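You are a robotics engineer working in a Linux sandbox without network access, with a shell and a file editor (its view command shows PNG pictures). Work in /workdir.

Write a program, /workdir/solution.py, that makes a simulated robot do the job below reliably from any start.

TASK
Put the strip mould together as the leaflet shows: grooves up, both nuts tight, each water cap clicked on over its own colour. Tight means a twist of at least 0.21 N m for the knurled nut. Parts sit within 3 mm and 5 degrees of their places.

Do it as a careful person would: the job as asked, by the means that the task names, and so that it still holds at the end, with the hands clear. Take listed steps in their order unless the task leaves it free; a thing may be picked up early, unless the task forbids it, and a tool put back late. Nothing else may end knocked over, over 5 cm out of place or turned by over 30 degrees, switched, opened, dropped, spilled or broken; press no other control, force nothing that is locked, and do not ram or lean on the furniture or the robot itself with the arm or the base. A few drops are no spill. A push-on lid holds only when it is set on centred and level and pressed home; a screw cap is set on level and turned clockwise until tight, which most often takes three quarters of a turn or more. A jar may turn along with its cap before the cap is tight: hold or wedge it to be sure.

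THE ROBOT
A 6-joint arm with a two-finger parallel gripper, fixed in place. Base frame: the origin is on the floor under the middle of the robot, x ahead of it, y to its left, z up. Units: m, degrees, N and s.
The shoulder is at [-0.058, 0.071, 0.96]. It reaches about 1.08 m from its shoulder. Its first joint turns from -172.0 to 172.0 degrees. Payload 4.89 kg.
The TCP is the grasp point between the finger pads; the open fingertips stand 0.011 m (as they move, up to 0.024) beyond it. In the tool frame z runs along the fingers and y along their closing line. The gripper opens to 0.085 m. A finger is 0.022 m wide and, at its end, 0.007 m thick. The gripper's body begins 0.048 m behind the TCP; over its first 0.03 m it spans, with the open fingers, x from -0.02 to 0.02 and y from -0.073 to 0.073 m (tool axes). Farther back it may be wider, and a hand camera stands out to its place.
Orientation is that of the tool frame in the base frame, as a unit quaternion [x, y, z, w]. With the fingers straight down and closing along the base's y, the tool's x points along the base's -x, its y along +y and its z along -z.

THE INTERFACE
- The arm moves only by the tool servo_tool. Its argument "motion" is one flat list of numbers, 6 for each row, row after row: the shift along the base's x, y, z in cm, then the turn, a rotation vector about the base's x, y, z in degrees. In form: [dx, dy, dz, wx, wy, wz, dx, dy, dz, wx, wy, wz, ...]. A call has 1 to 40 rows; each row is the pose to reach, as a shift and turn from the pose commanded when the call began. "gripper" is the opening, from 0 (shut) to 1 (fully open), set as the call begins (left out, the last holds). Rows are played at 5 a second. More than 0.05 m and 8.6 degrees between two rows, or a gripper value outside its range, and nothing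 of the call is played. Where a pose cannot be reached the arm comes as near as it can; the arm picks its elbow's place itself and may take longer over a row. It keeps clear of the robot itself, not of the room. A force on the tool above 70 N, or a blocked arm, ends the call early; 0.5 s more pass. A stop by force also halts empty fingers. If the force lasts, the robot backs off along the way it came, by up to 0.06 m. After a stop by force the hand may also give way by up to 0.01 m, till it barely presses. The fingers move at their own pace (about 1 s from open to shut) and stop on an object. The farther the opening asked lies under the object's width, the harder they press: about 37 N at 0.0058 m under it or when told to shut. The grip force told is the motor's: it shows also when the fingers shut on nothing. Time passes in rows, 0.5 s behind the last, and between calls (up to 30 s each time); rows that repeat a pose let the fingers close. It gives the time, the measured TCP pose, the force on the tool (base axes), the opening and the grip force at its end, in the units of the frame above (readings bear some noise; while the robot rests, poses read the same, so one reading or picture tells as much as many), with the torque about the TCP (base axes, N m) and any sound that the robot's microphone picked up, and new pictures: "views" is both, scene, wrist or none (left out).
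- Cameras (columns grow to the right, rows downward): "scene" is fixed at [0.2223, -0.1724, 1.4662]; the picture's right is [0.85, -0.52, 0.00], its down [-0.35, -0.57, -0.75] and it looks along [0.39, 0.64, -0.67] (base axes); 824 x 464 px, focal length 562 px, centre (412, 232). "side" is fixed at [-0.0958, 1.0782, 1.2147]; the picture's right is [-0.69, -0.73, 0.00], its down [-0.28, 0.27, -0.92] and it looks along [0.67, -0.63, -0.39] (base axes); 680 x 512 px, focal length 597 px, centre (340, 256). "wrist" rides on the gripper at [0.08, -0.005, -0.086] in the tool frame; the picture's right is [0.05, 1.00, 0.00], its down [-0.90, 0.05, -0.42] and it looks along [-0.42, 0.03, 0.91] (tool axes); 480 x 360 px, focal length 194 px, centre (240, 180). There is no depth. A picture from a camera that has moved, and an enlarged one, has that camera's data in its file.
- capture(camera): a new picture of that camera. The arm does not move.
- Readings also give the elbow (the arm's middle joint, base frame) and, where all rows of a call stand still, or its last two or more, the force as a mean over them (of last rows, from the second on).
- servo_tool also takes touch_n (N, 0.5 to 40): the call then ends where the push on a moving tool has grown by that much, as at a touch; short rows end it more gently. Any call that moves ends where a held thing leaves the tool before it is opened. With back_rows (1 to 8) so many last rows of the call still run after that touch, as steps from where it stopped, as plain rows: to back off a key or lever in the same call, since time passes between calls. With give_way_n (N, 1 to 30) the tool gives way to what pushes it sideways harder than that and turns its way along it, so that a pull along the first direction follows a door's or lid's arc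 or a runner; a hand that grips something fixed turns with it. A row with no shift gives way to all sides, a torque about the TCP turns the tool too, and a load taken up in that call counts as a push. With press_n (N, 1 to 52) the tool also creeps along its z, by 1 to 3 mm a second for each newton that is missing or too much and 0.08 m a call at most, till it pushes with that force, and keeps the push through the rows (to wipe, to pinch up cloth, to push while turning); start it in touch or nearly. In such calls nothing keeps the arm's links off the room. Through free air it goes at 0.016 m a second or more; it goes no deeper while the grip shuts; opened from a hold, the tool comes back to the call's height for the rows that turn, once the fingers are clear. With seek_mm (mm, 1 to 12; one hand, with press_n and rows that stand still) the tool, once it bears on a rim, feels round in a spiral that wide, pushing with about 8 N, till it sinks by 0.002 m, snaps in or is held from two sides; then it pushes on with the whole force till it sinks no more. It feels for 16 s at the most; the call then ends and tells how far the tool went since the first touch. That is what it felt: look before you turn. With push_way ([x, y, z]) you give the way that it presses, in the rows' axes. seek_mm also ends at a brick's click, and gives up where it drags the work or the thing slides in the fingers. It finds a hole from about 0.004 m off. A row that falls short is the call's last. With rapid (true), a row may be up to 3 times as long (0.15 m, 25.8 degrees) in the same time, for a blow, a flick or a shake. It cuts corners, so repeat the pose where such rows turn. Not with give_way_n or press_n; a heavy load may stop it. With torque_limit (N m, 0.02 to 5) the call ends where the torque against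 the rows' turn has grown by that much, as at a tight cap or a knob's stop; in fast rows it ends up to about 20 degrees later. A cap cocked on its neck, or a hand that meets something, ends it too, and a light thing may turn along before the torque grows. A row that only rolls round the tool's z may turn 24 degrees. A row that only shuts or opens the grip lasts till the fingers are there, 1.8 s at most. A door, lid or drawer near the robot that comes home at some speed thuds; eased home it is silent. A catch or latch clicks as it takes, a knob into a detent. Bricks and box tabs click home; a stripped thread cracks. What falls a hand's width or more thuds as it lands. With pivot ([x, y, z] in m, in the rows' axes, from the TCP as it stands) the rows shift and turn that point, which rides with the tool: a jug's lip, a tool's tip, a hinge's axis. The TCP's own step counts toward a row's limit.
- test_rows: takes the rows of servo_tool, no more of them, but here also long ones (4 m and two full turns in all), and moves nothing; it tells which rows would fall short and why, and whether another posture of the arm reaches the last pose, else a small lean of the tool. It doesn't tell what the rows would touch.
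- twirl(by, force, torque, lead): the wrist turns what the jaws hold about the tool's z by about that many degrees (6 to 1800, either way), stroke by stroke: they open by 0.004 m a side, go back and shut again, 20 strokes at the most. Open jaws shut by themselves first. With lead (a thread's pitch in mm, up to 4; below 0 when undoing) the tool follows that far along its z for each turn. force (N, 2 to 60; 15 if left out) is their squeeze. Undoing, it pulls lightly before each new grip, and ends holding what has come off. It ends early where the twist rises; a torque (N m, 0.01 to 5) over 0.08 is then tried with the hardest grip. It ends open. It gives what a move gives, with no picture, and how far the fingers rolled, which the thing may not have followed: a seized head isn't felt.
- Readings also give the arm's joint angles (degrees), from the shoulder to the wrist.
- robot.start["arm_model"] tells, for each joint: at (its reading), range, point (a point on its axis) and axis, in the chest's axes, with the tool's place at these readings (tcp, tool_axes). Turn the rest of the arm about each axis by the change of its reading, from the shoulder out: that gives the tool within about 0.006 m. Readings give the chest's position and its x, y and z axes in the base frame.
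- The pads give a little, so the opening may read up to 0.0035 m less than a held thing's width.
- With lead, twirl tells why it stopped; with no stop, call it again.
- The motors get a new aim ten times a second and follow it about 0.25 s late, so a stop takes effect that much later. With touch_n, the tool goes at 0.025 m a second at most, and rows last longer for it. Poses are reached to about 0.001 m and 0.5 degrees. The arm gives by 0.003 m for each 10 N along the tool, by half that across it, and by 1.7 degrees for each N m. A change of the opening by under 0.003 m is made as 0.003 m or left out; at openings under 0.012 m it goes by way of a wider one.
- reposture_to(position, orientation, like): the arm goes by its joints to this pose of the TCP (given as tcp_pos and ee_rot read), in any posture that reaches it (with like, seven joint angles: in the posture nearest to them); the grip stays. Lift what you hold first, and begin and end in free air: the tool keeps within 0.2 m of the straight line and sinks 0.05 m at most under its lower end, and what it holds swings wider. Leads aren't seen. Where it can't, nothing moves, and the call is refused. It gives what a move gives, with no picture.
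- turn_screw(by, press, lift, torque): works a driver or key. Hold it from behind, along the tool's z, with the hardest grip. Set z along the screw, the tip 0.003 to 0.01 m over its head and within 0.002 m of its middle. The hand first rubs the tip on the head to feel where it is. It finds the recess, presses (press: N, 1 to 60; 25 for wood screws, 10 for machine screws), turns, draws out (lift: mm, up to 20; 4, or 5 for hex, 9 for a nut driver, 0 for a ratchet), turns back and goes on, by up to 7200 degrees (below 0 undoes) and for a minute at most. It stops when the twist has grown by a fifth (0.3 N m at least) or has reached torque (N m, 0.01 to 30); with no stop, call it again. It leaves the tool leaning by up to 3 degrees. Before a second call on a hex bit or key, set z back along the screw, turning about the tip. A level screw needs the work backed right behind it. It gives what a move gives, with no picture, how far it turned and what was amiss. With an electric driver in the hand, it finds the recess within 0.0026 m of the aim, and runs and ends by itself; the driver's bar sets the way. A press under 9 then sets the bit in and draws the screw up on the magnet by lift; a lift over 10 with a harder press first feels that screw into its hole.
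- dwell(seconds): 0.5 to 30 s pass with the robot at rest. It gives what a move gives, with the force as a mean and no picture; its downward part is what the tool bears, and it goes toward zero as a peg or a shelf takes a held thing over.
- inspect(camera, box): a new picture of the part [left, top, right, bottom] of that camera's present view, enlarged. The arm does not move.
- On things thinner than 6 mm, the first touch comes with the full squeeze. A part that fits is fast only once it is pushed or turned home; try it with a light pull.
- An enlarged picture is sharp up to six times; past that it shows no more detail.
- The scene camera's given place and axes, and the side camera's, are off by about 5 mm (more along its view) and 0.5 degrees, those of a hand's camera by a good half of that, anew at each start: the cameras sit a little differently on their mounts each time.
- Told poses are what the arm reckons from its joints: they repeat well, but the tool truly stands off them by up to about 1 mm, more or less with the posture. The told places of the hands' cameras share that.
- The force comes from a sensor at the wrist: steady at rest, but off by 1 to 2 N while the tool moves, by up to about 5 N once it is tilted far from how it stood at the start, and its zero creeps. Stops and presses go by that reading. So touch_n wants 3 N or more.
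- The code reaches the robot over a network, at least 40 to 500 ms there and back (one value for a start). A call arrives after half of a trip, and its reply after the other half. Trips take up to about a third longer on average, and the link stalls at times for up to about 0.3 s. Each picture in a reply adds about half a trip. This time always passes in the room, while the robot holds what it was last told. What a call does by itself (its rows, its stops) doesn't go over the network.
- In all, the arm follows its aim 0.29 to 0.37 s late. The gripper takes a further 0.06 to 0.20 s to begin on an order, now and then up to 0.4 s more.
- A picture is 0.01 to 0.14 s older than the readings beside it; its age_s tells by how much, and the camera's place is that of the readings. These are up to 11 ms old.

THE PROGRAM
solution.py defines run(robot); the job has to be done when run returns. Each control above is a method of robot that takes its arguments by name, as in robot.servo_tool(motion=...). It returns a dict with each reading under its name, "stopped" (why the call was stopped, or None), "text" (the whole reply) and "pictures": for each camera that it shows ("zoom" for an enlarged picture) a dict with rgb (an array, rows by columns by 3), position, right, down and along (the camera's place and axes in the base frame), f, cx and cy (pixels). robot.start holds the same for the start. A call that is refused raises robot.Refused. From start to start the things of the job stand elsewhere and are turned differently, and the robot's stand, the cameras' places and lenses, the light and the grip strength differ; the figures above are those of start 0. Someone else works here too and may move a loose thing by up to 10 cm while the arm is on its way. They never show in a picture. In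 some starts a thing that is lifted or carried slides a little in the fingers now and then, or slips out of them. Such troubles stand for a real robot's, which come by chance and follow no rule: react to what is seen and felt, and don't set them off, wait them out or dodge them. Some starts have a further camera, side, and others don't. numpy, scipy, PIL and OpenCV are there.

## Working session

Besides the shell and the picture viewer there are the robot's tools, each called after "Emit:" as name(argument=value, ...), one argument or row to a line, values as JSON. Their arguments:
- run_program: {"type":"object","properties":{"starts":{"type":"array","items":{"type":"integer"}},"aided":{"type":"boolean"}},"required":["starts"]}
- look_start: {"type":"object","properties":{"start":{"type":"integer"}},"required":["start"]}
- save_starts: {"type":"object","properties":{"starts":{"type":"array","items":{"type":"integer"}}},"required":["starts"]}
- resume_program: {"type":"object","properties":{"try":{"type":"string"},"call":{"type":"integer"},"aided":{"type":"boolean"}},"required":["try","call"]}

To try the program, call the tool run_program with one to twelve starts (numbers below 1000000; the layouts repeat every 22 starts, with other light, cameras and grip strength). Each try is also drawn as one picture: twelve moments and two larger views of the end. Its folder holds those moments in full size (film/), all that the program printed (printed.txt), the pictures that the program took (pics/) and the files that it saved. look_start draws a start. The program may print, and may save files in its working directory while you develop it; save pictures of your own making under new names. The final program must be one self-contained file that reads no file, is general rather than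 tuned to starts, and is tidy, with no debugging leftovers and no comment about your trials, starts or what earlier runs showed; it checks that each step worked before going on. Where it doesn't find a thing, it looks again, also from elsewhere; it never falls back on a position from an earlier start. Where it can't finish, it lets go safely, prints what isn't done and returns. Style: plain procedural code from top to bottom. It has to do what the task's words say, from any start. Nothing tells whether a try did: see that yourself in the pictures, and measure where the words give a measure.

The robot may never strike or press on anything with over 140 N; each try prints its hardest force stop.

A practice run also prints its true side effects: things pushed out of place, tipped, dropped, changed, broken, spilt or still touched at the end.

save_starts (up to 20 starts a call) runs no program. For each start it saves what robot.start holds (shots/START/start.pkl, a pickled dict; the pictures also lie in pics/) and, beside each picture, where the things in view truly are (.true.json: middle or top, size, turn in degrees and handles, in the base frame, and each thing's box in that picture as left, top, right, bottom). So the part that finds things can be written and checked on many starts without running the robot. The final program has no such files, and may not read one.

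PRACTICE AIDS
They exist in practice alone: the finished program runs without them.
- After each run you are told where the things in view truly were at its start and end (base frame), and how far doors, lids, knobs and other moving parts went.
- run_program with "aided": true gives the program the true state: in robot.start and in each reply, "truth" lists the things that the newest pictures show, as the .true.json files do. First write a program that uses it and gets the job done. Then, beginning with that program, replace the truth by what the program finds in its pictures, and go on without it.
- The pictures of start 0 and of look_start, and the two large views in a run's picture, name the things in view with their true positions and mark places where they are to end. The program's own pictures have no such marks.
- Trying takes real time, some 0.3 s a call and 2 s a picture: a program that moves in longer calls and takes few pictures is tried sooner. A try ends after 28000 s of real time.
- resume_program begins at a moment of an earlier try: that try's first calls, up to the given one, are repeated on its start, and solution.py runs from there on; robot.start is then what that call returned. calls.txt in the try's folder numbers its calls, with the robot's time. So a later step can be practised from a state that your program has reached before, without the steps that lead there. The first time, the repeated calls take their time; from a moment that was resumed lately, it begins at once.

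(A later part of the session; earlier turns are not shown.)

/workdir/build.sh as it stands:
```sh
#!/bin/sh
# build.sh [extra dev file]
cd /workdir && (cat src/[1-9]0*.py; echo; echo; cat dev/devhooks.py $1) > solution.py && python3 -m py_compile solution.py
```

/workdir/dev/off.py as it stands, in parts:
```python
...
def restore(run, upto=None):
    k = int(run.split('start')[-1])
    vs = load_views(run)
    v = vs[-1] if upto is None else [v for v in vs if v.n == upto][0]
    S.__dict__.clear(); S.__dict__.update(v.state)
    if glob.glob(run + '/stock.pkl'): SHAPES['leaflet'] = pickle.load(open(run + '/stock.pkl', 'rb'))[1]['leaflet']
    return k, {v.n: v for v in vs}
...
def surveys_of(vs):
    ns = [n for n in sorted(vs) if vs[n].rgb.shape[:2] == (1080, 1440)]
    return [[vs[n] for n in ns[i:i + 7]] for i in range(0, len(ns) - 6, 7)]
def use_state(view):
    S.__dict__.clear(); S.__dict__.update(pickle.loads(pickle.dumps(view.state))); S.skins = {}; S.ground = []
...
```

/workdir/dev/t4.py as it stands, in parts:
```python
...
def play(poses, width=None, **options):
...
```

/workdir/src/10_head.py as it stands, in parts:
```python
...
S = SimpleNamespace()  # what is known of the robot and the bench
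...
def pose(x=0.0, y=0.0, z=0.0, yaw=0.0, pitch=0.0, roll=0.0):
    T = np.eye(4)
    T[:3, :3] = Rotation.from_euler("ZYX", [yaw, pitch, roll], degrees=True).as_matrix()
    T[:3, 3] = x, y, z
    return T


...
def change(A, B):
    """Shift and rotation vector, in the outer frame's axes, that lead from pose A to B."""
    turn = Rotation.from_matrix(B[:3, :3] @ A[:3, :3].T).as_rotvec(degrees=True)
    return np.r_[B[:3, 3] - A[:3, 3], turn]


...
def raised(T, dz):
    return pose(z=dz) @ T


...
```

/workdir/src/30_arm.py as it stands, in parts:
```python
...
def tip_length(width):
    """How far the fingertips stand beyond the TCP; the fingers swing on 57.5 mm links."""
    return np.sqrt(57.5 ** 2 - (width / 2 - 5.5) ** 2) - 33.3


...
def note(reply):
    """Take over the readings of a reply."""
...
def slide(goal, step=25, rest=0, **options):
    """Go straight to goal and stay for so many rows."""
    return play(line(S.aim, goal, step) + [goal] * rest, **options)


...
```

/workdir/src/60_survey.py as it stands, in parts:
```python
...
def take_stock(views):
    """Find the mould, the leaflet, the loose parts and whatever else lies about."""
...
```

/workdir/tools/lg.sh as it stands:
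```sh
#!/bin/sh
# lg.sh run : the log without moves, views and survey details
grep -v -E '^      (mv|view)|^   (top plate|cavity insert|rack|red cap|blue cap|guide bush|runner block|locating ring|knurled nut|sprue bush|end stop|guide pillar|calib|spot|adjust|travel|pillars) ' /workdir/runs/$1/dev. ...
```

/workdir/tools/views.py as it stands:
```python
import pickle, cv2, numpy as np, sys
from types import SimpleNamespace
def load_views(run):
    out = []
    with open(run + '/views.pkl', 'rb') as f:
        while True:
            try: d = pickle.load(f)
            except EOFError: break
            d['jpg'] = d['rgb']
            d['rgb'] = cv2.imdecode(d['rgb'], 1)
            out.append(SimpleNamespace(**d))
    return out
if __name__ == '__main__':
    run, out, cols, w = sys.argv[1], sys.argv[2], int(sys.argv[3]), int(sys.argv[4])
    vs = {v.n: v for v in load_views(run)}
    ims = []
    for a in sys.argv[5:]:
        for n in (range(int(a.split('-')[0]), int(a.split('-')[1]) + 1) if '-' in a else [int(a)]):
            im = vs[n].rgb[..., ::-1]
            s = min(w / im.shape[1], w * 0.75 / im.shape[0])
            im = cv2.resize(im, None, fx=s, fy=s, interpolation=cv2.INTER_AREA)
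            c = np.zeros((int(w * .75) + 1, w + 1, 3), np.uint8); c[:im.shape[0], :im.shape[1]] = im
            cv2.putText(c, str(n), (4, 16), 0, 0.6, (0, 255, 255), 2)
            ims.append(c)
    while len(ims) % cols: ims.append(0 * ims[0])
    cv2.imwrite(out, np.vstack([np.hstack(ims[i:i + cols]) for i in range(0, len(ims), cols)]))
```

View /workdir/runs/014_start14/film.png

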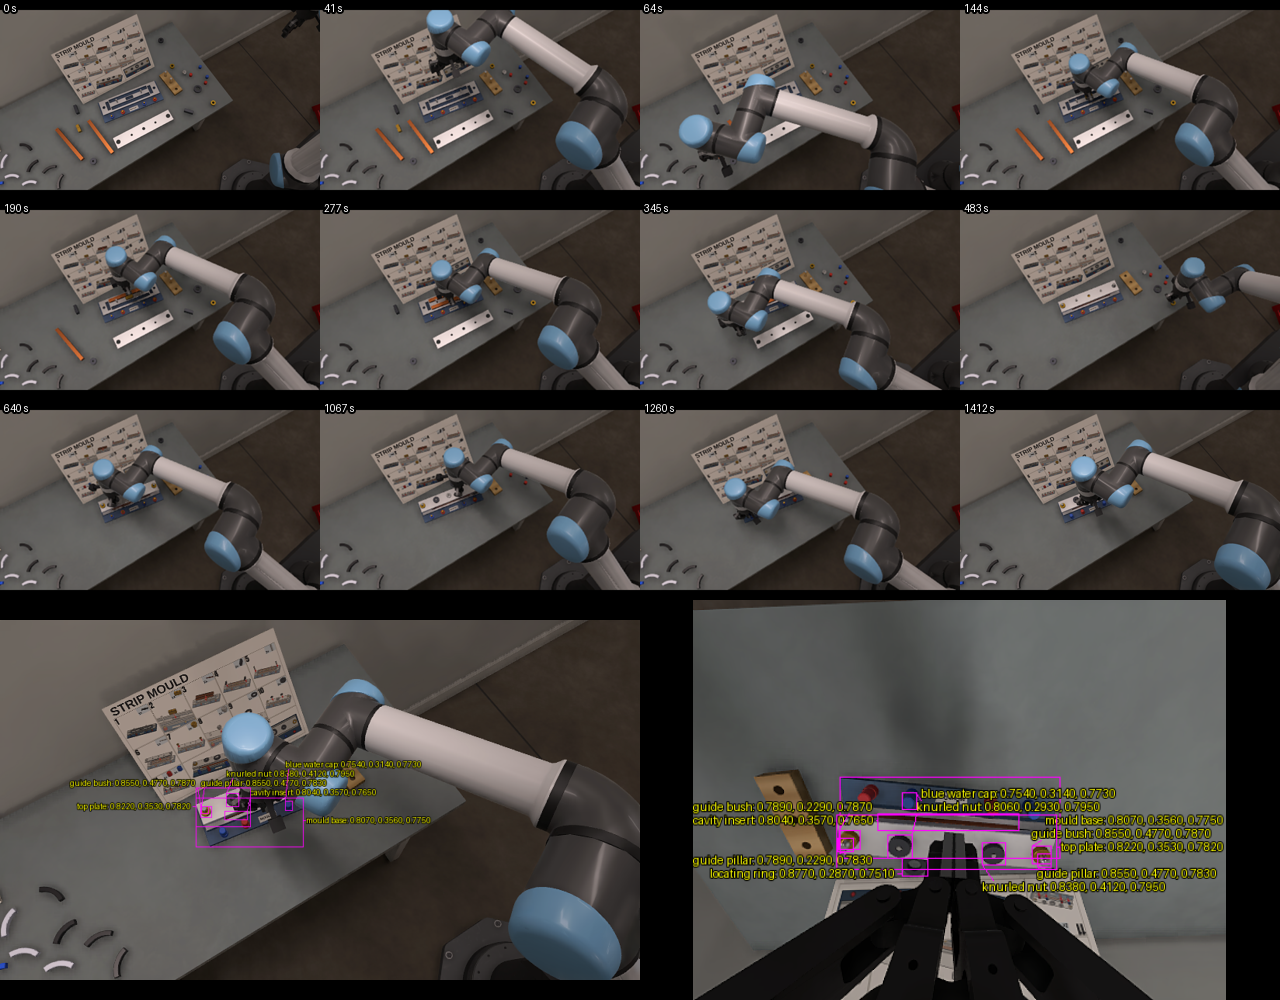

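```bash
cd /workdir && python3 tools/views.py runs/014_start14 /tmp/a.png 3 440 86 90 91 98 99 103 108 113 118
```

```text
(no output)
```

View /tmp/a.png

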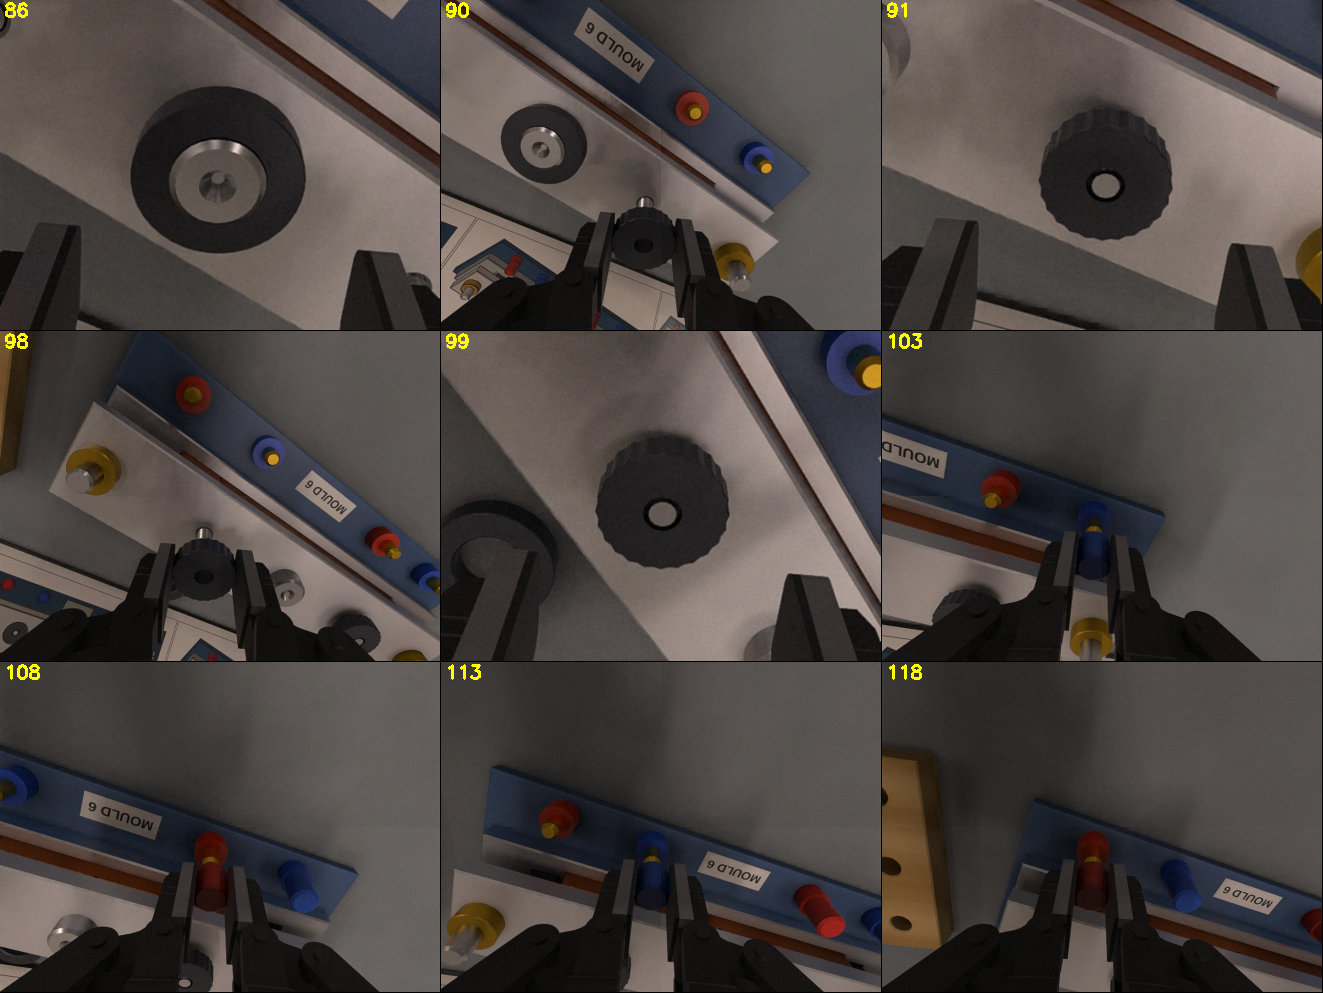

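```bash
cd /workdir && grep twirl runs/014_start14/calls.txt; ls runs/014_start14/film; cat runs/014_start34/printed.txt | tail; ls runs/014_start34; tail -12 runs/014_start34/dev.log | cut -c1-200; tail -3 runs/014_start34/calls.txt; for k in 9 11 13 14 16 18 19 20 21 39; do r=runs/014_start$k; echo $k $(grep "'gripper': 0.0}" $r/dev.log | grep -v "w 0.0" | sed 's/.* g \([0-9]*\).*/\1/' | sort -n | awk '{a[NR]=$1} END {print a[int(NR/2)+1]}') $(grep "fingers rolled" $r/dev.log | sed 's/.*p \[ *[-0-9.]* *[-0-9.]* *\([-0-9.]*\) *\].*fingers rolled: /z\1 /; s/stopped: the twist at the wrist rose to the torque asked for/OK/; s/strokes: /s/' | tr '\n' '|'); done
```

```text
429 640.1 s twirl
430 702.7 s twirl
431 771.7 s twirl
432 842.1 s twirl
433 914.6 s twirl
434 952.6 s twirl
463 1066.6 s twirl
464 1129.9 s twirl
465 1196.4 s twirl
466 1238.0 s twirl
00_0s.png
01_41s.png
02_64s.png
03_144s.png
04_190s.png
05_277s.png
06_345s.png
07_483s.png
08_640s.png
09_1067s.png
10_1260s.png
11_1412s.png
calls.txt
dev.log
film
film.png
pics
printed.txt
solution.py
stock.pkl
views.pkl
   rack 0.266 0.253 [197. -71.] 0.214
   rack 0.234 0.225 [ 227. -110.] 0.168
   rack 0.228 0.227 [220.   6.] 0.153
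   rack 0.337 0.199 [297. -14.] 0.143
   rack 0.31 0.159 [273. -64.] 0.138
   red cap 0.726 0.663 [385. 157.] 0.827
   red cap 0.824 0.608 [ 341. -160.] 0.825
   blue cap 0.876 0.643 [-330.  -81.] 0.854
   blue cap 0.871 0.623 [ 294. -123.] 0.772
   blue cap 0.795 0.37 [-606.  129.] 0.437
   guide bush 0.879 0.639 [337.  86.] 0.822
   guide bush 0.724 0.612 [311. -45.] 0.812
211 152.8 s inspect
212 152.9 s inspect
213 153.0 s inspect
9 24 z75.7 1050.0 s7|z73.4 900.0 s6|z71.1 638.0 s6 OK|z76. 1040.0 s7|z72.9 900.0 s6|z71.9 618.0 s6|z71.6 364.0 s8|z70.3 871.0 s8|z71. 58.0 s4 OK|
11 44 z73.5 1050.0 s7|z70.1 900.0 s6|z68.2 276.0 s4 OK|z76.1 1060.0 s7|z72.1 900.0 s6|z71.8 276.0 s4 OK|
13 42 z73. 1050.0 s7|z71.6 900.0 s6|z71.3 132.0 s3 OK|z72.2 1050.0 s7|z69.8 900.0 s6|z69.9 103.0 s3 OK|
14 21 z71.6 1050.0 s7|z68.3 900.0 s6|z65.3 720.0 s7|z65.2 900.0 s6|z64.9 900.0 s6|z65.3 221.0 s4 OK|z73.6 1050.0 s7|z70.4 900.0 s6|z67. 550.0 s7|z65. 417.0 s5 OK|
16 37 z71.1 1050.0 s7|z67.7 900.0 s6|z66.2 485.0 s5 OK|z72.2 1060.0 s7|z69.3 900.0 s6|z68.2 485.0 s5 OK|
18 40 z77.2 1040.0 s7|z72.7 900.0 s6|z71.5 107.0 s3 OK|z74.5 1050.0 s7|z71.4 900.0 s6|z70.8 107.0 s3 OK|
19 21 z76.2 1040.0 s7|z73.6 900.0 s6|z73.1 391.0 s5 OK|z76.1 1050.0 s7|z72.5 900.0 s6|z70.1 376.0 s5 OK|
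20 40 z75.5 1040.0 s7|z70.7 900.0 s6|z69.3 361.0 s5 OK|z76.9 1050.0 s7|z75.2 900.0 s6|z75.6 361.0 s5 OK|
21 24 z71.5 1060.0 s7|z69.5 900.0 s6|z69. 720.0 s7|z67.5 900.0 s6|z65.8 391.0 s7 OK|
39 41 z71.3 1060.0 s7|z69.3 900.0 s6|z69.3 79.0 s3 OK|z71.8 1050.0 s7|z69.9 900.0 s6|z69.9 102.0 s3 OK|
```

```bash
cd /workdir && for k in 18 21 37; do echo "--- $k"; grep -B4 -A1 "TROUBLE the arm was stopped" runs/014_start$k/dev.log | sed 's/  */ /g' | cut -c1-330; done; echo; grep -B6 -A1 "TROUBLE the fingers did not" runs/014_start16/dev.log runs/014_start34/dev.log -h | sed 's/  */ /g' | cut -c1-230
```

```text
--- 18
 grip -1.158 [-0.27 -0.27 0.32 0.02 0.11 0.21]
 mv t=609 n=2 {} p [ 383.3 -199.9 31.3] err [ 0.6 0.04 -0.29 0.12 0.1 0.06] F [ 0.3 -0.5 -1.4] T [ 0.07 0.04 -0.03] w 41.2 g 38
 travel height 88.109 stops 1 2
 mv t=612 n=21 {} p [ 311. -177.6 88.1] err [ 311.21 -177.2 0.03 -0.06 -0.37 -22.87] F [-0.1 -0.2 0.5] T [ 0.04 0. -0.02] w 12.9 g 1 stopped in row 6: the held thing left the tool; the commanded pose is now the measured one
TROUBLE the arm was stopped on its way
===== locating ring [0. 0.]
--- 21
 grip -0.154 [-0.94 0.37 0.44 -0.23 -0.03 -0.05]
 mv t=200 n=2 {} p [-233.9 33.5 46.5] err [-0.37 0.3 0.02 0.02 -0.22 0.04] F [ 0.4 0.2 -4.9] T [-0.04 0.06 -0.01] w 15.1 g 24
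 travel height 85.97 stops 1 2
 mv t=203 n=20 {} p [-225.4 29.7 85.4] err [-226.28 47.62 19.43 -0.18 0.17 -74.76] F [ 0.6 0.1 -0.5] T [-0.02 0.11 0. ] w 0.0 g 20 stopped in row 4: the held thing left the tool; the commanded pose is now the measured one
TROUBLE the arm was stopped on its way
===== cavity insert [ 0. -18.]
--- 37
 grip -0.1 [ 0.04 -0. -0.28 -0.11 -0. -0.01]
 mv t=184 n=2 {} p [-236.2 27.5 45.9] err [-0.1 -0.35 -1.36 -0. -0.11 -0.19] F [ 0.2 -0.5 -5.4] T [0.05 0.01 0. ] w 16.0 g 41
 travel height 112.087 stops 1 1
 mv t=192 n=22 {} p [-233. 27.9 111.8] err [-232.94 8.9 44.68 0.09 0.27 -89.1 ] F [-0.3 -0.5 -0.1] T [ 0.05 -0.07 -0.01] w 0.0 g 31 stopped in row 6: the held thing left the tool; the commanded pose is now the measured one
TROUBLE the arm was stopped on its way
===== cavity insert [ 0. 19.]
--
 grip -0.1 [ 0.09 0.25 0.22 -0.11 0.11 -0.04]
 mv t=279 n=2 {} p [-236.6 28.8 47.2] err [-0.31 0.27 -0.09 0.1 -0.11 -0.11] F [ 0.5 -0.3 -5.8] T [ 0.04 0.05 -0.01] w 16.0 g 41
 travel height 112.586 stops 1 1
 mv t=290 n=22 {} p [-236.4 28.7 106.4] err [-236.44 9.41 38.78 0. 0.18 -90.55] F [-0.6 -0.1 -0.3] T [ 0.01 -0.1 -0.01] w 0.0 g 33 stopped in row 4: the held thing left the tool; the commanded pose is now the measured one
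TROUBLE the arm was stopped on its way
===== cavity insert [ 0. 19.]

 mv t=629 n=13 {'gripper': 0.475} p [ 166.6 -189. 77.3] err [ 0.13 -0.42 -0.06 0.1 -0.35 0.02] F [-1. 0.3 0.2] T [-0.03 -0.13 0.04] w 40.9 g 0
 view 105 (360, 480) f 858 real 1032
 there knurled nut 0.487 [0.05 0.22 0. 0. 0. 0. ]
 mv t=633 n=10 {'touch_n': 6} p [ 166.5 -188.5 27.1] err [-0.06 -0.12 -0.26 0.1 -0.35 0.02] F [-0.4 0.1 0.1] T [-0.01 -0.05 0.04] w 40.9 g 0
 mv t=634 n=1 {'gripper': 0.0} p [ 166.5 -188.6 27.2] err [-0.07 -0.22 -0.16 0.1 -0.35 0.02] F [-0.7 0.1 -0.1] T [-0.02 -0.1 0.04] w 0.0 g 24
 mv t=636 n=1 {'gripper': 0.141} p [ 166.5 -188.5 27.2] err [-0.06 -0.11 -0.15 0.09 -0.33 0.02] F [-0.8 0.1 -0.2] T [ 0.02 -0.07 0.03] w 12.1 g 0
TROUBLE the fingers did not shut on the knurled nut
===== knurled nut [-60. 0.]
--
 mv t=114 n=13 {'gripper': 0.324} p [-203.7 -31.2 88.5] err [-0.33 0.07 -0.17 0.16 0.2 0.04] F [-0.5 -0.1 0.3] T [ 0.01 -0.09 0.01] w 27.2 g 0
 view 21 (1440, 480) f 1019 real 276
 there cavity insert 0.626 [-0.06 0.19 0. 0. 0. 0.04]
 mv t=118 n=10 {'touch_n': 6} p [-203.3 -30.6 38.5] err [ 0.12 0.5 -0.17 0.16 0.2 0. ] F [-0.1 -0.1 0. ] T [ 0.01 -0. 0.01] w 27.2 g 0
 mv t=119 n=1 {'gripper': 0.0} p [-203.3 -30.6 38.6] err [ 0.12 0.5 -0.07 0.16 0.2 0. ] F [0.1 0.2 0.2] T [-0.04 -0.01 0.01] w 0.0 g 20
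 mv t=121 n=1 {'gripper': 0.141} p [-203.3 -30.6 38.6] err [ 0.11 0.48 -0.07 0.16 0.19 0. ] F [0.1 0.2 0.2] T [-0.01 0.01 0.01] w 12.0 g 0
TROUBLE the fingers did not shut on the cavity insert
===== cavity insert [ 0. 18.]
```

```bash
cd /workdir && free -m; grep -E "view (1[2-9]|2[0-9]) " runs/014_start34/dev.log | tr '\n' ' '; echo; for k in 9 16 18 21 37; do grep " view " runs/014_start$k/dev.log | awk '{t=$NF; if (t-p>60) printf "%s:%d ", $2, t-p; p=t} END {print "end", p}'; done; cat > dev/t12.py <<'EOF'
exec(open('/workdir/dev/off.py').read())
import resource
k, vs = restore(sys.argv[1])
views = surveys_of(vs)[int(sys.argv[2])]
del vs
use_state(views[-1]); t0=time.time()
def dev(*a):
    if '-v' in sys.argv or str(a[0]).startswith(('STOCK','follow')): print(round(time.time()-t0), resource.getrusage(resource.RUSAGE_SELF).ru_maxrss//1000, *[round(float(x), 3) if isinstance(x, (float, np.floating)) else x for x in a])
take_stock(views)
for t in S.things: print(t.kind, t.fitted, (inv(S.base)@t.pose)[:3,3].round(), round(t.pose[2,2],2))
EOF
python3 dev/t12.py runs/014_start34 1
```

```text
               total        used        free      shared  buff/cache   available
Mem:            3984         360        3559          13         299        3624
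Swap:              0           0           0
      view 12 (1080, 1440) f 509 real 47       view 13 (1080, 1440) f 509 real 52       view 14 (1080, 1440) f 509 real 55       view 15 (1080, 1440) f 509 real 60       view 16 (360, 480) f 1019 real 250       view 17 (360, 480) f 1019 real 253       view 18 (360, 480) f 1019 real 262       view 19 (720, 960) f 679 real 265       view 20 (360, 480) f 1019 real 272       view 21 (1440, 480) f 1019 real 276       view 22 (1080, 1440) f 509 real 288       view 23 (1080, 1440) f 509 real 292       view 24 (1080, 1440) f 509 real 297       view 25 (1080, 1440) f 509 real 301       view 26 (1080, 1440) f 509 real 305       view 27 (1080, 1440) f 509 real 309       view 28 (1080, 1440) f 509 real 313 
16:190 25:130 83:375 88:764 98:61 end 2328
16:166 36:126 59:63 117:353 122:363 end 2103
16:185 26:152 98:284 103:308 108:66 end 1949
16:196 26:136 98:630 end 1815
16:191 30:179 39:71 end 981
1 234 follow base 0.648 [-0.04 -0.09  0.    0.    0.    0.01]
27 450 STOCK lacking {} []
base True [0. 0. 0.] 1.0
leaflet False [53. 78.  6.] 0.91
runner block True [0. 0. 8.] 1.0
top plate False [  21. -155.    0.] 1.0
cavity insert False [-275.   65.    0.] 1.0
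cavity insert False [-180. -114.    0.] 1.0
rack False [207. -43.   0.] 1.0
red cap False [346. 157.   0.] 1.0
red cap False [ 301. -160.    0.] 1.0
blue cap False [-370.  -80.    0.] 1.0
blue cap False [ 254. -123.    0.] 1.0
guide bush False [298.  86.   0.] 1.0
guide bush False [271. -45.   0.] 1.0
locating ring False [ 211. -200.    0.] 1.0
knurled nut False [ 235. -249.    0.] 1.0
knurled nut False [ 306. -236.    0.] 1.0
sprue bush False [326.   8.   0.] 1.0
end stop False [-429.  -48.    0.] 1.0
end stop False [-422. -102.    0.] 1.0
guide pillar False [220.  -1.   4.] 1.0
guide pillar False [207. -43.   4.] 1.0
```

```bash
cd /workdir; tools/lg.sh 014_start16 | grep -A48 -m1 "===== end stop" | cut -c1-150; tools/lg.sh 014_start21 | tail -22
```

```text
===== end stop [-105. 0.]
 plan 0 5.73
 there end stop 0.845 [0.11 0.04 0. 0. 0. 0.09]
 there end stop 0.575 [ 1.02 0.62 0. 0. -0. -0.18]
 grip 0.018 [ 0.02 -1.2 -0.5 0.2 -0.16 0.2 ]
 load end stop 0.685 [-0.13 0.86 0.02 -1.31 -0.08 -1.23] 0.765 [-0.72 0.9 0.65 -1. -0.45 -0.93]
 base 0.565 [-0.24 0.07 0.02 0. 0. 0.02]
 LOWERED end stop (0, 0) [ 0.03 0.17 9.17 -0.07 -0.06 0.15] 9.174
 load end stop 0.717 [-0.16 -0.13 0.01 -0.15 -0.07 -0.17] 0.723 [ 1.92 -0.71 -1.73 0.24 1.67 0.06]
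 base 0.558 [-0.07 0.22 0.02 0. 0. 0.02]
 LOWERED end stop (0, 0) [-0.13 0.02 8.26 -0.06 -0.01 0.37] 8.265
 load end stop 0.728 [-0.01 0.05 0.01 0.01 -0.05 0.08] 0.706 [ 4.4 -1.1 -3.97 0.52 3.19 0.27]
 base 0.544 [ 0.01 -0.2 0.02 0. 0. -0.03]
 LOWERED end stop (1.2, 0) [-1.06 0.61 9.34 0.04 0.13 -0.08] 9.342
 load end stop 0.778 [-0.36 -0.01 0.01 0.12 -0.04 0.11] 0.8 [-0.59 -0.02 0.28 0.37 -0.14 0.33]
 base 0.541 [-0.23 0.23 0.02 0. 0. -0.01]
 LOWERED end stop (-1.2, 0) [ 0.84 0.39 9.34 0.08 0.09 -0.1 ] 9.343
 load end stop 0.777 [-0.16 -0.3 0.01 0.26 -0.03 0.01] 0.789 [-0.31 -0.3 0.18 0.4 -0.12 0.13]
 base 0.547 [0.05 0.1 0.04 0. 0. 0.02]
 LOWERED end stop (0, 1.2) [-0.33 0.76 8.94 0.5 0.1 0.03] 8.944
 load end stop 0.749 [ 0.19 0.44 -0. 0.11 -0.01 0.05] 0.764 [ 2.69 -0.2 -2.24 0.3 1.88 0.03]
 base 0.553 [ 0.24 -0.36 0. 0. 0. -0.02]
 LOWERED end stop (0, -1.2) [-0.21 -0.75 9. -0.29 -0.07 0.09] 9.004
 load end stop 0.716 [ 0.55 -0.26 0.01 -0.2 -0.02 -0.2 ] 0.67 [ 1.8 -0.17 -0.82 -1.38 1.52 -1.25]
 base 0.561 [0.09 0.18 0.04 0. 0. 0.03]
 LOWERED end stop (2.4, 0) [-1.31 -0.15 10.21 -0.14 0.25 0.02] 10.207
 load end stop 0.816 [-0.53 0.12 -0. 0.21 -0.02 0.31] 0.811 [-0.52 0.12 -0.06 0.18 -0.13 0.29]
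 base 0.554 [-0.3 -0.04 0.06 0. 0. 0. ]
 LOWERED end stop (-2.4, 0) [ 1.03 0.32 10.54 0.04 -0.06 0.27] 10.537
TROUBLE the end stop does not go in
===== end stop [-105. 0.]
 load end stop 0.828 [ 0.08 0.27 0. 0.04 -0.02 0.04] 0.837 [-0.02 0.27 0.12 0.11 -0.07 0.1 ]
 follow base 0.587 [-0.58 -0.75 0. 0. 0. -0.03]
 STOCK lacking {} []
 plan 0 5.615
 there end stop 0.834 [ 0.05 0.1 0. 0. 0. -0.18]
 there end stop 0.618 [ 0.62 -0.24 0. 0. -0. 0.01]
 grip 0.018 [ 0.58 -0.51 -0.09 -0.03 0.11 -0.05]
 load end stop 0.686 [ 0.04 0.11 0.02 -1.05 -0.1 -0.81] 0.78 [-0.55 0.17 0.66 -0.99 -0.49 -0.69]
 base 0.572 [-0.57 0.55 0.07 0. 0. 0.02]
 LOWERED end stop (0, 0) [ 0.31 0.31 0.47 -0.1 -0.07 0.14] 0.468
 seated end stop 0.875 [ 0.14 -0.23 -0.03 0. 0. -0.75]
===== end stop [105. 0.]
 plan 0 4.916
 there end stop 0.81 [-0.39 0.2 0. 0. 0. -0.05]
 there end stop 0.624 [-0.01 0.15 0. 0. -0. 0.01]
 grip 0.018 [ 0.34 -0.18 -0.19 0.16 0.03 -0.16]
 load end stop 0.772 [-0.29 -0.45 0.01 -0.88 -0.08 -0.47] 0.801 [-0.44 -0.43 0.08 -0.97 -0.45 -0.51]
 base 0.487 [ 0.74 0.43 -0.01 0. 0. -0.09]
===== knurled nut [-59. 0.]
 plan 0 12.644
 there knurled nut 0.539 [0.01 0.29 0. 0. 0. 0. ]
 there knurled nut 0.532 [-0.16 0.04 0. 0. 0. 0. ]
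 grip 0.073 [-0.19 0.16 -0.68 0.09 -0.24 -0.29]
 load knurled nut 0.577 [-0.13 0.26 0.01 -0.19 0.05 -0. ] 0.686 [-0.17 0.22 0.4 0.19 1.58 0. ]
 base 0.698 [-0.23 -0.28 0.03 0. 0. -0.03]
 LOWERED knurled nut (0, 0) [-0.3 0.28 7.14 -0.3 0.1 0.24] 7.142
 seated knurled nut 0.585 [-0.46 0.64 0.05 0. 0. 0. ]
===== knurled nut [59. 0.]
 plan 0 7.225
TROUBLE there is no clear way
===== knurled nut [59. 0.]
 follow base 0.662 [ 0.01 -0.13 0. 0. 0. 0.03]
 STOCK lacking {} []
 plan 0 7.26
TROUBLE there is no clear way
===== knurled nut [59. 0.]
 follow base 0.735 [-0.08 -0.02 0. 0. 0. -0.01]
 STOCK lacking {} []
 plan 0 7.418
TROUBLE there is no clear way
```

```bash
cd /workdir && cat > dev/e8.py <<'EOF'
def run(robot):
    def ring():
        r = robot.capture(camera='wrist')
        print([(t['name'], t['centre']) for t in r['truth'] if 'ring' in t['name'] or 'sprue' in t['name']])
    for torque in (0.35,)*5 + (0.3,):
        r = robot.twirl(by=1800, force=20, torque=torque, lead=1.5)
        print(r['clock'], r['tcp_pos'], r['width'], r['text'].splitlines()[-3:])
        ring()
EOF
./build.sh dev/e8.py
```

```text
(no output)
```

Emit:
resume_program(
  try="014_start14",
  call=428,
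  aided=true,
)

```text
start 14: the program ran to its end; ended at 934 s after 12 calls; force stops 0; side effects: the hand isn't clear of cavity; picture: runs/015_start14/film.png
truly, at the start (base frame, m): mould base middle [0.807, 0.356, 0.775], turned -105.0 degrees; guide pillar middle [0.762, 0.145, 0.779], turned 33.0 degrees; cavity insert middle [0.808, 0.695, 0.757], turned -174.0 degrees; end stop middle [0.931, 0.584, 0.757], turned 77.0 degrees; guide bush middle [0.552, 0.055, 0.756], turned -92.0 degrees; guide pillar middle [0.806, 0.143, 0.779], turned -124.0 degrees; cavity insert middle [0.75, 0.567, 0.757], turned 1.0 degrees; end stop middle [0.593, 0.173, 0.757], turned 124.0 degrees; guide bush middle [0.828, 0.082, 0.756], turned -58.0 degrees; runner block middle [0.844, 0.624, 0.757], turned 170.0 degrees; top plate middle [0.659, 0.39, 0.752], turned -100.0 degrees; sprue bush middle [0.763, 0.056, 0.757], turned -107.0 degrees; locating ring middle [0.655, 0.06, 0.751], turned -91.0 degrees; knurled nut middle [0.988, 0.028, 0.754], turned -62.0 degrees; knurled nut middle [0.678, 0.652, 0.754], turned -131.0 degrees; blue water cap middle [0.675, -0.019, 0.756], turned 149.0 degrees
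truly, at the end (base frame, m): mould base middle [0.807, 0.356, 0.775], turned -105.0 degrees; guide pillar middle [0.789, 0.229, 0.783], turned 36.0 degrees; cavity insert middle [0.803, 0.357, 0.765], turned -105.0 degrees; end stop middle [0.794, 0.248, 0.765], turned 76.0 degrees; guide bush middle [0.788, 0.229, 0.787], turned -76.0 degrees; guide pillar middle [0.855, 0.477, 0.783], turned -92.0 degrees; cavity insert middle [0.84, 0.348, 0.765], turned 75.0 degrees; end stop middle [0.85, 0.457, 0.765], turned -105.0 degrees; guide bush middle [0.855, 0.476, 0.787], turned -43.0 degrees; runner block middle [0.822, 0.353, 0.765], turned -105.0 degrees; top plate middle [0.822, 0.353, 0.782], turned -105.0 degrees; sprue bush middle [0.822, 0.353, 0.788], turned -93.0 degrees; locating ring middle [0.821, 0.353, 0.792], turned -76.0 degrees; knurled nut middle [0.988, 0.028, 0.754], turned -62.0 degrees; knurled nut middle [0.838, 0.412, 0.795], turned -153.0 degrees; blue water cap middle [0.675, -0.019, 0.756], turned 149.0 degrees
639.9 [0.8375, 0.4117, 0.8175] 0.0448 ['chest axes: [[1.0, 0.0, 0.0], [0.0, 1.0, 0.0], [0.0, 0.0, 1.0]]', 'fingers rolled: 1050.0', 'strokes: 7']
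[('sprue bush', [0.822, 0.353, 0.788]), ('locating ring', [0.821, 0.353, 0.792])]
703.0 [0.8374, 0.4123, 0.8143] 0.044 ['chest axes: [[1.0, 0.0, 0.0], [0.0, 1.0, 0.0], [0.0, 0.0, 1.0]]', 'fingers rolled: 900.0', 'strokes: 6']
[('sprue bush', [0.822, 0.353, 0.788]), ('locating ring', [0.821, 0.353, 0.792])]
772.9 [0.8374, 0.4117, 0.8115] 0.0436 ['chest axes: [[1.0, 0.0, 0.0], [0.0, 1.0, 0.0], [0.0, 0.0, 1.0]]', 'fingers rolled: 900.0', 'strokes: 6']
[('sprue bush', [0.822, 0.353, 0.788]), ('locating ring', [0.821, 0.353, 0.792])]
843.5 [0.8378, 0.4118, 0.8114] 0.044 ['chest axes: [[1.0, 0.0, 0.0], [0.0, 1.0, 0.0], [0.0, 0.0, 1.0]]', 'fingers rolled: 900.0', 'strokes: 6']
[('sprue bush', [0.822, 0.353, 0.788]), ('locating ring', [0.821, 0.353, 0.792])]
918.5 [0.8376, 0.412, 0.8113] 0.0436 ['chest axes: [[1.0, 0.0, 0.0], [0.0, 1.0, 0.0], [0.0, 0.0, 1.0]]', 'fingers rolled: 502.0', 'strokes: 8']
[('sprue bush', [0.822, 0.353, 0.788]), ('locating ring', [0.821, 0.353, 0.792])]
933.7 [0.8378, 0.4118, 0.8113] 0.044 ['fingers rolled: 45.0', 'strokes: 2', 'stopped: the twist at the wrist rose to the torque asked for']
[('sprue bush', [0.822, 0.353, 0.788]), ('locating ring', [0.821, 0.353, 0.792])]
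```

```bash
cd /workdir && cat > dev/e8.py <<'EOF'
def run(robot):
    S.robot = robot; S.clicked = False; note(robot.start); S.aim = S.hand.copy(); S.steady = 0
    def nut():
        r = robot.capture(camera='wrist')
        t = min((t for t in r['truth'] if 'nut' in t['name']), key=lambda t: norm(np.array(t['centre'])*1000 - S.hand[:3,3]))
        return [v for k, v in t.items() if 'turn' in k or 'yaw' in k]
    goal = raised(S.hand, -7.14)
    for torque in (0.28,)*6:
        lead = float(np.clip((S.hand[2,3]-goal[2,3]) / 2.5, 0.1, 1.5))
        note(robot.twirl(by=1800, force=20, torque=torque, lead=lead))
        print(S.reply['clock'], lead, change(goal, S.hand)[:3], S.reply['text'].splitlines()[-3:], nut())
        if S.reply['stopped']: break
    S.aim = S.hand.copy(); S.steady = 0
    def tq(): return round(S.reply['torque'][2], 3)
    top = goal[2,3] - tip_length(29) + 10.5 * 0.985
    H = S.hand.copy(); H[:2,3] = goal[:2,3]; H[2,3] = top + tip_length(17)
    slide(raised(H, 8), rest=2)
    play([S.aim] * 6, width=17); print('free', tq())
    slide(raised(H, -4), step=2, touch_n=6)
    for i in range(8):
        if S.force[2] < 42: slide(raised(S.aim, -2.5), rest=2)
    print('pressed', S.force, tq(), S.width, nut())
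    A = S.aim.copy(); H0 = S.hand.copy()
    for i in range(1, 25):
        play([A @ pose(yaw=1.5 * i)] * 2); print(round(float(change(H0, S.hand)[5]), 1), tq(), S.force[2], S.width, nut(), S.reply['text'][-40:] if 'heard' in S.reply['text'] else '')
EOF
./build.sh dev/e8.py
```

```text
(no output)
```

Emit:
resume_program(
  try="014_start14",
  call=428,
  aided=true,
)

```text
start 14: the program ran to its end; ended at 792 s after 66 calls; force stops 0; side effects: mould nut is still touched; picture: runs/016_start14/film.png
truly, at the start (base frame, m): mould base middle [0.807, 0.356, 0.775], turned -105.0 degrees; guide pillar middle [0.762, 0.145, 0.779], turned 33.0 degrees; cavity insert middle [0.808, 0.695, 0.757], turned -174.0 degrees; end stop middle [0.931, 0.584, 0.757], turned 77.0 degrees; guide bush middle [0.552, 0.055, 0.756], turned -92.0 degrees; guide pillar middle [0.806, 0.143, 0.779], turned -124.0 degrees; cavity insert middle [0.75, 0.567, 0.757], turned 1.0 degrees; end stop middle [0.593, 0.173, 0.757], turned 124.0 degrees; guide bush middle [0.828, 0.082, 0.756], turned -58.0 degrees; runner block middle [0.844, 0.624, 0.757], turned 170.0 degrees; top plate middle [0.659, 0.39, 0.752], turned -100.0 degrees; sprue bush middle [0.763, 0.056, 0.757], turned -107.0 degrees; locating ring middle [0.655, 0.06, 0.751], turned -91.0 degrees; knurled nut middle [0.988, 0.028, 0.754], turned -62.0 degrees; knurled nut middle [0.678, 0.652, 0.754], turned -131.0 degrees; blue water cap middle [0.675, -0.019, 0.756], turned 149.0 degrees
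truly, at the end (base frame, m): mould base middle [0.807, 0.357, 0.775], turned -105.0 degrees; guide pillar middle [0.789, 0.229, 0.783], turned 36.0 degrees; cavity insert middle [0.804, 0.357, 0.765], turned -105.0 degrees; guide bush middle [0.789, 0.229, 0.787], turned -76.0 degrees; guide pillar middle [0.855, 0.477, 0.783], turned -92.0 degrees; guide bush middle [0.854, 0.477, 0.787], turned -42.0 degrees; top plate middle [0.822, 0.353, 0.782], turned -105.0 degrees; sprue bush middle [0.823, 0.356, 0.794], turned -56.0 degrees; locating ring middle [0.772, 0.349, 0.766], turned -65.0 degrees; knurled nut middle [0.988, 0.028, 0.754], turned -62.0 degrees; knurled nut middle [0.838, 0.412, 0.795], turned -136.0 degrees; blue water cap middle [0.675, -0.019, 0.756], turned 149.0 degrees; red water cap middle [0.655, 0.009, 0.756], turned 177.0 degrees; blue water cap middle [0.739, -0.029, 0.756], turned -11.0 degrees; red water cap middle [0.734, 0.038, 0.756], turned 92.0 degrees; leaflet middle [1.003, 0.336, 0.872], turned -97.0 degrees
639.9 1.5 [-0.4   0.    2.94] ['chest axes: [[1.0, 0.0, 0.0], [0.0, 1.0, 0.0], [0.0, 0.0, 1.0]]', 'fingers rolled: 1050.0', 'strokes: 7'] [-120.0]
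703.0 1.176000000000022 [-0.5   0.6  -0.26] ['chest axes: [[1.0, 0.0, 0.0], [0.0, 1.0, 0.0], [0.0, 0.0, 1.0]]', 'fingers rolled: 900.0', 'strokes: 6'] [61.0]
738.0 0.1 [-0.4   0.   -1.26] ['fingers rolled: 181.0', 'strokes: 4', 'stopped: the twist at the wrist rose to the torque asked for'] [-134.0]
free 0.01
pressed [-7.77 -2.04 33.99] 0.03 18.0 [-134.0]
-0.7 0.34 34.7 18.0 [-134.0] 
-2.2 0.33 35.0 18.4 [-135.0] 
-3.6 0.31 35.2 18.8 [-135.0] 
-5.3 0.27 35.0 18.8 [-136.0] 
-6.9 0.25 34.8 18.8 [-136.0] 
-8.5 0.24 34.5 18.4 [-136.0] 
-10.0 0.3 33.6 18.8 [-136.0] 
-11.6 0.28 33.6 18.8 [-136.0] 
-13.0 0.3 33.7 18.8 [-136.0] 
-14.5 0.26 33.2 18.8 [-136.0] 
-16.0 0.24 33.2 18.8 [-136.0] 
-17.5 0.26 33.3 18.8 [-136.0] 
-19.1 0.25 33.3 18.8 [-136.0] 
-20.7 0.23 32.7 18.8 [-136.0] 
-22.1 0.22 32.6 18.8 [-136.0] 
-23.3 0.21 33.3 18.4 [-136.0] 
-25.0 0.24 34.1 18.8 [-136.0] 
-26.8 0.24 33.2 19.2 [-136.0] 
-27.9 0.23 32.8 18.8 [-136.0] 
-29.6 0.23 32.7 19.2 [-136.0] 
-31.1 0.26 32.2 19.2 [-136.0] 
-32.4 0.27 32.8 18.8 [-136.0] 
-34.0 0.28 32.8 19.2 [-136.0] 
-35.4 0.3 31.7 19.2 [-136.0]
```

```bash
cd /workdir && ls runs/016_start14/pics | head -20; cat runs/016_start14/calls.txt | tail -68 | head -24; python3 - <<'EOF'
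import glob, cv2, numpy as np
fs=sorted(glob.glob('/workdir/runs/016_start14/pics/*wrist*.png'))
print(len(fs), fs[:8])
ims=[cv2.imread(f) for f in fs[:5]+fs[-1:]]
cv2.imwrite('/tmp/a.png', np.vstack([np.hstack(ims[:3]),np.hstack(ims[3:6])]))
EOF
```

```text
472_wrist.json
472_wrist.png
475_wrist.json
475_wrist.png
477_wrist.json
477_wrist.png
490_wrist.json
490_wrist.png
492_wrist.json
492_wrist.png
494_wrist.json
494_wrist.png
496_wrist.json
496_wrist.png
498_wrist.json
498_wrist.png
500_wrist.json
500_wrist.png
502_wrist.json
502_wrist.png
427 572.5 s servo_tool
428 575.1 s servo_tool
429 639.9 s twirl
430 640.0 s capture
431 703.0 s twirl
432 703.2 s capture
433 738.0 s twirl
434 738.2 s capture
435 739.7 s servo_tool
436 742.1 s servo_tool
437 744.2 s servo_tool
438 745.6 s servo_tool
439 747.0 s servo_tool
440 748.5 s servo_tool
441 749.9 s servo_tool
442 751.3 s servo_tool
443 752.7 s servo_tool
444 754.1 s servo_tool
445 755.6 s servo_tool
446 755.8 s capture
447 757.1 s servo_tool
448 757.3 s capture
449 758.6 s servo_tool
450 758.8 s capture
28 ['/workdir/runs/016_start14/pics/472_wrist.png', '/workdir/runs/016_start14/pics/475_wrist.png', '/workdir/runs/016_start14/pics/477_wrist.png', '/workdir/runs/016_start14/pics/490_wrist.png', '/workdir/runs/016_start14/pics/492_wrist.png', '/workdir/runs/016_start14/pics/494_wrist.png', '/workdir/runs/016_start14/pics/496_wrist.png', '/workdir/runs/016_start14/pics/498_wrist.png']
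```

View /tmp/a.png

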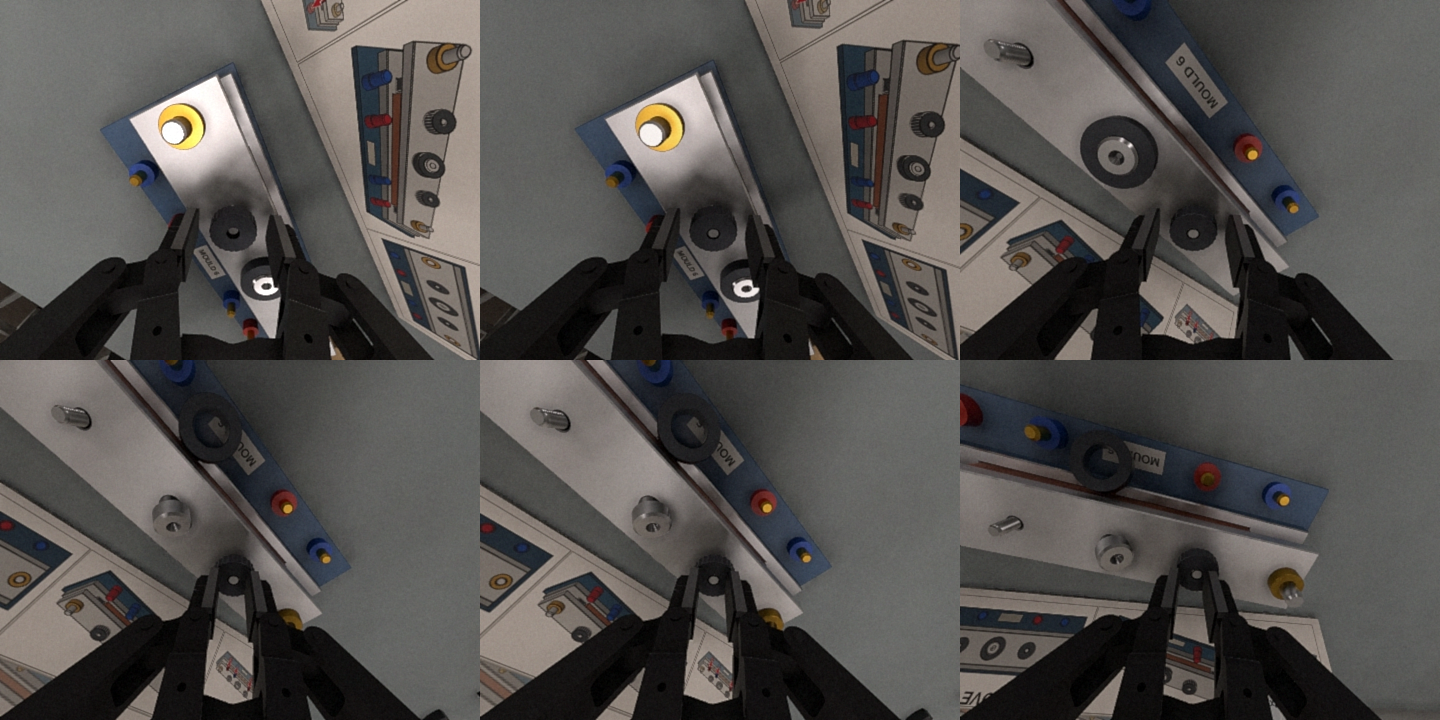

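```bash
cd /workdir && cat > dev/e8.py <<'EOF'
def run(robot):
    S.robot = robot; S.clicked = False; note(robot.start); S.aim = S.hand.copy(); S.steady = 0
    def show(tag):
        r = robot.capture(camera='wrist')
        ts = [t for t in r['truth'] if t['name'].split()[-1] in ('ring', 'plate') or 'sprue' in t['name'] or ('nut' in t['name'] and t['centre'][2] > 0.78)]
        print(tag, round(S.reply['clock']), S.force.round(), [(t['name'][:3], round(t['centre'][2]*1000), [v for k, v in t.items() if 'turn' in k or 'yaw' in k][0]) for t in ts], [l for l in S.reply['text'].splitlines() if 'heard' in l])
    goal = raised(S.hand, -7.14)
    show('begin')
    for torque in (0.28,)*6:
        lead = float(np.clip((S.hand[2,3]-goal[2,3]) / 2.5, 0.1, 1.5))
        note(robot.twirl(by=1800, force=20, torque=torque, lead=lead))
        show('twirl')
        if S.reply['stopped']: break
    S.aim = S.hand.copy(); S.steady = 0
    for i in range(2):
        note(robot.dwell(seconds=20)); show('dwell')
    top = goal[2,3] - tip_length(29) + 10.5 * 0.985
    H = S.hand.copy(); H[:2,3] = goal[:2,3]; H[2,3] = top + tip_length(17)
    slide(raised(H, 8), rest=2); show('up')
    play([S.aim] * 6, width=17); show('narrow')
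    slide(raised(H, -4), step=2, touch_n=6); show('touch')
    for i in range(8):
        slide(raised(S.aim, -2.5), rest=2); show('press')
    note(robot.dwell(seconds=10)); show('dwell')
EOF
./build.sh dev/e8.py
```

```text
(no output)
```

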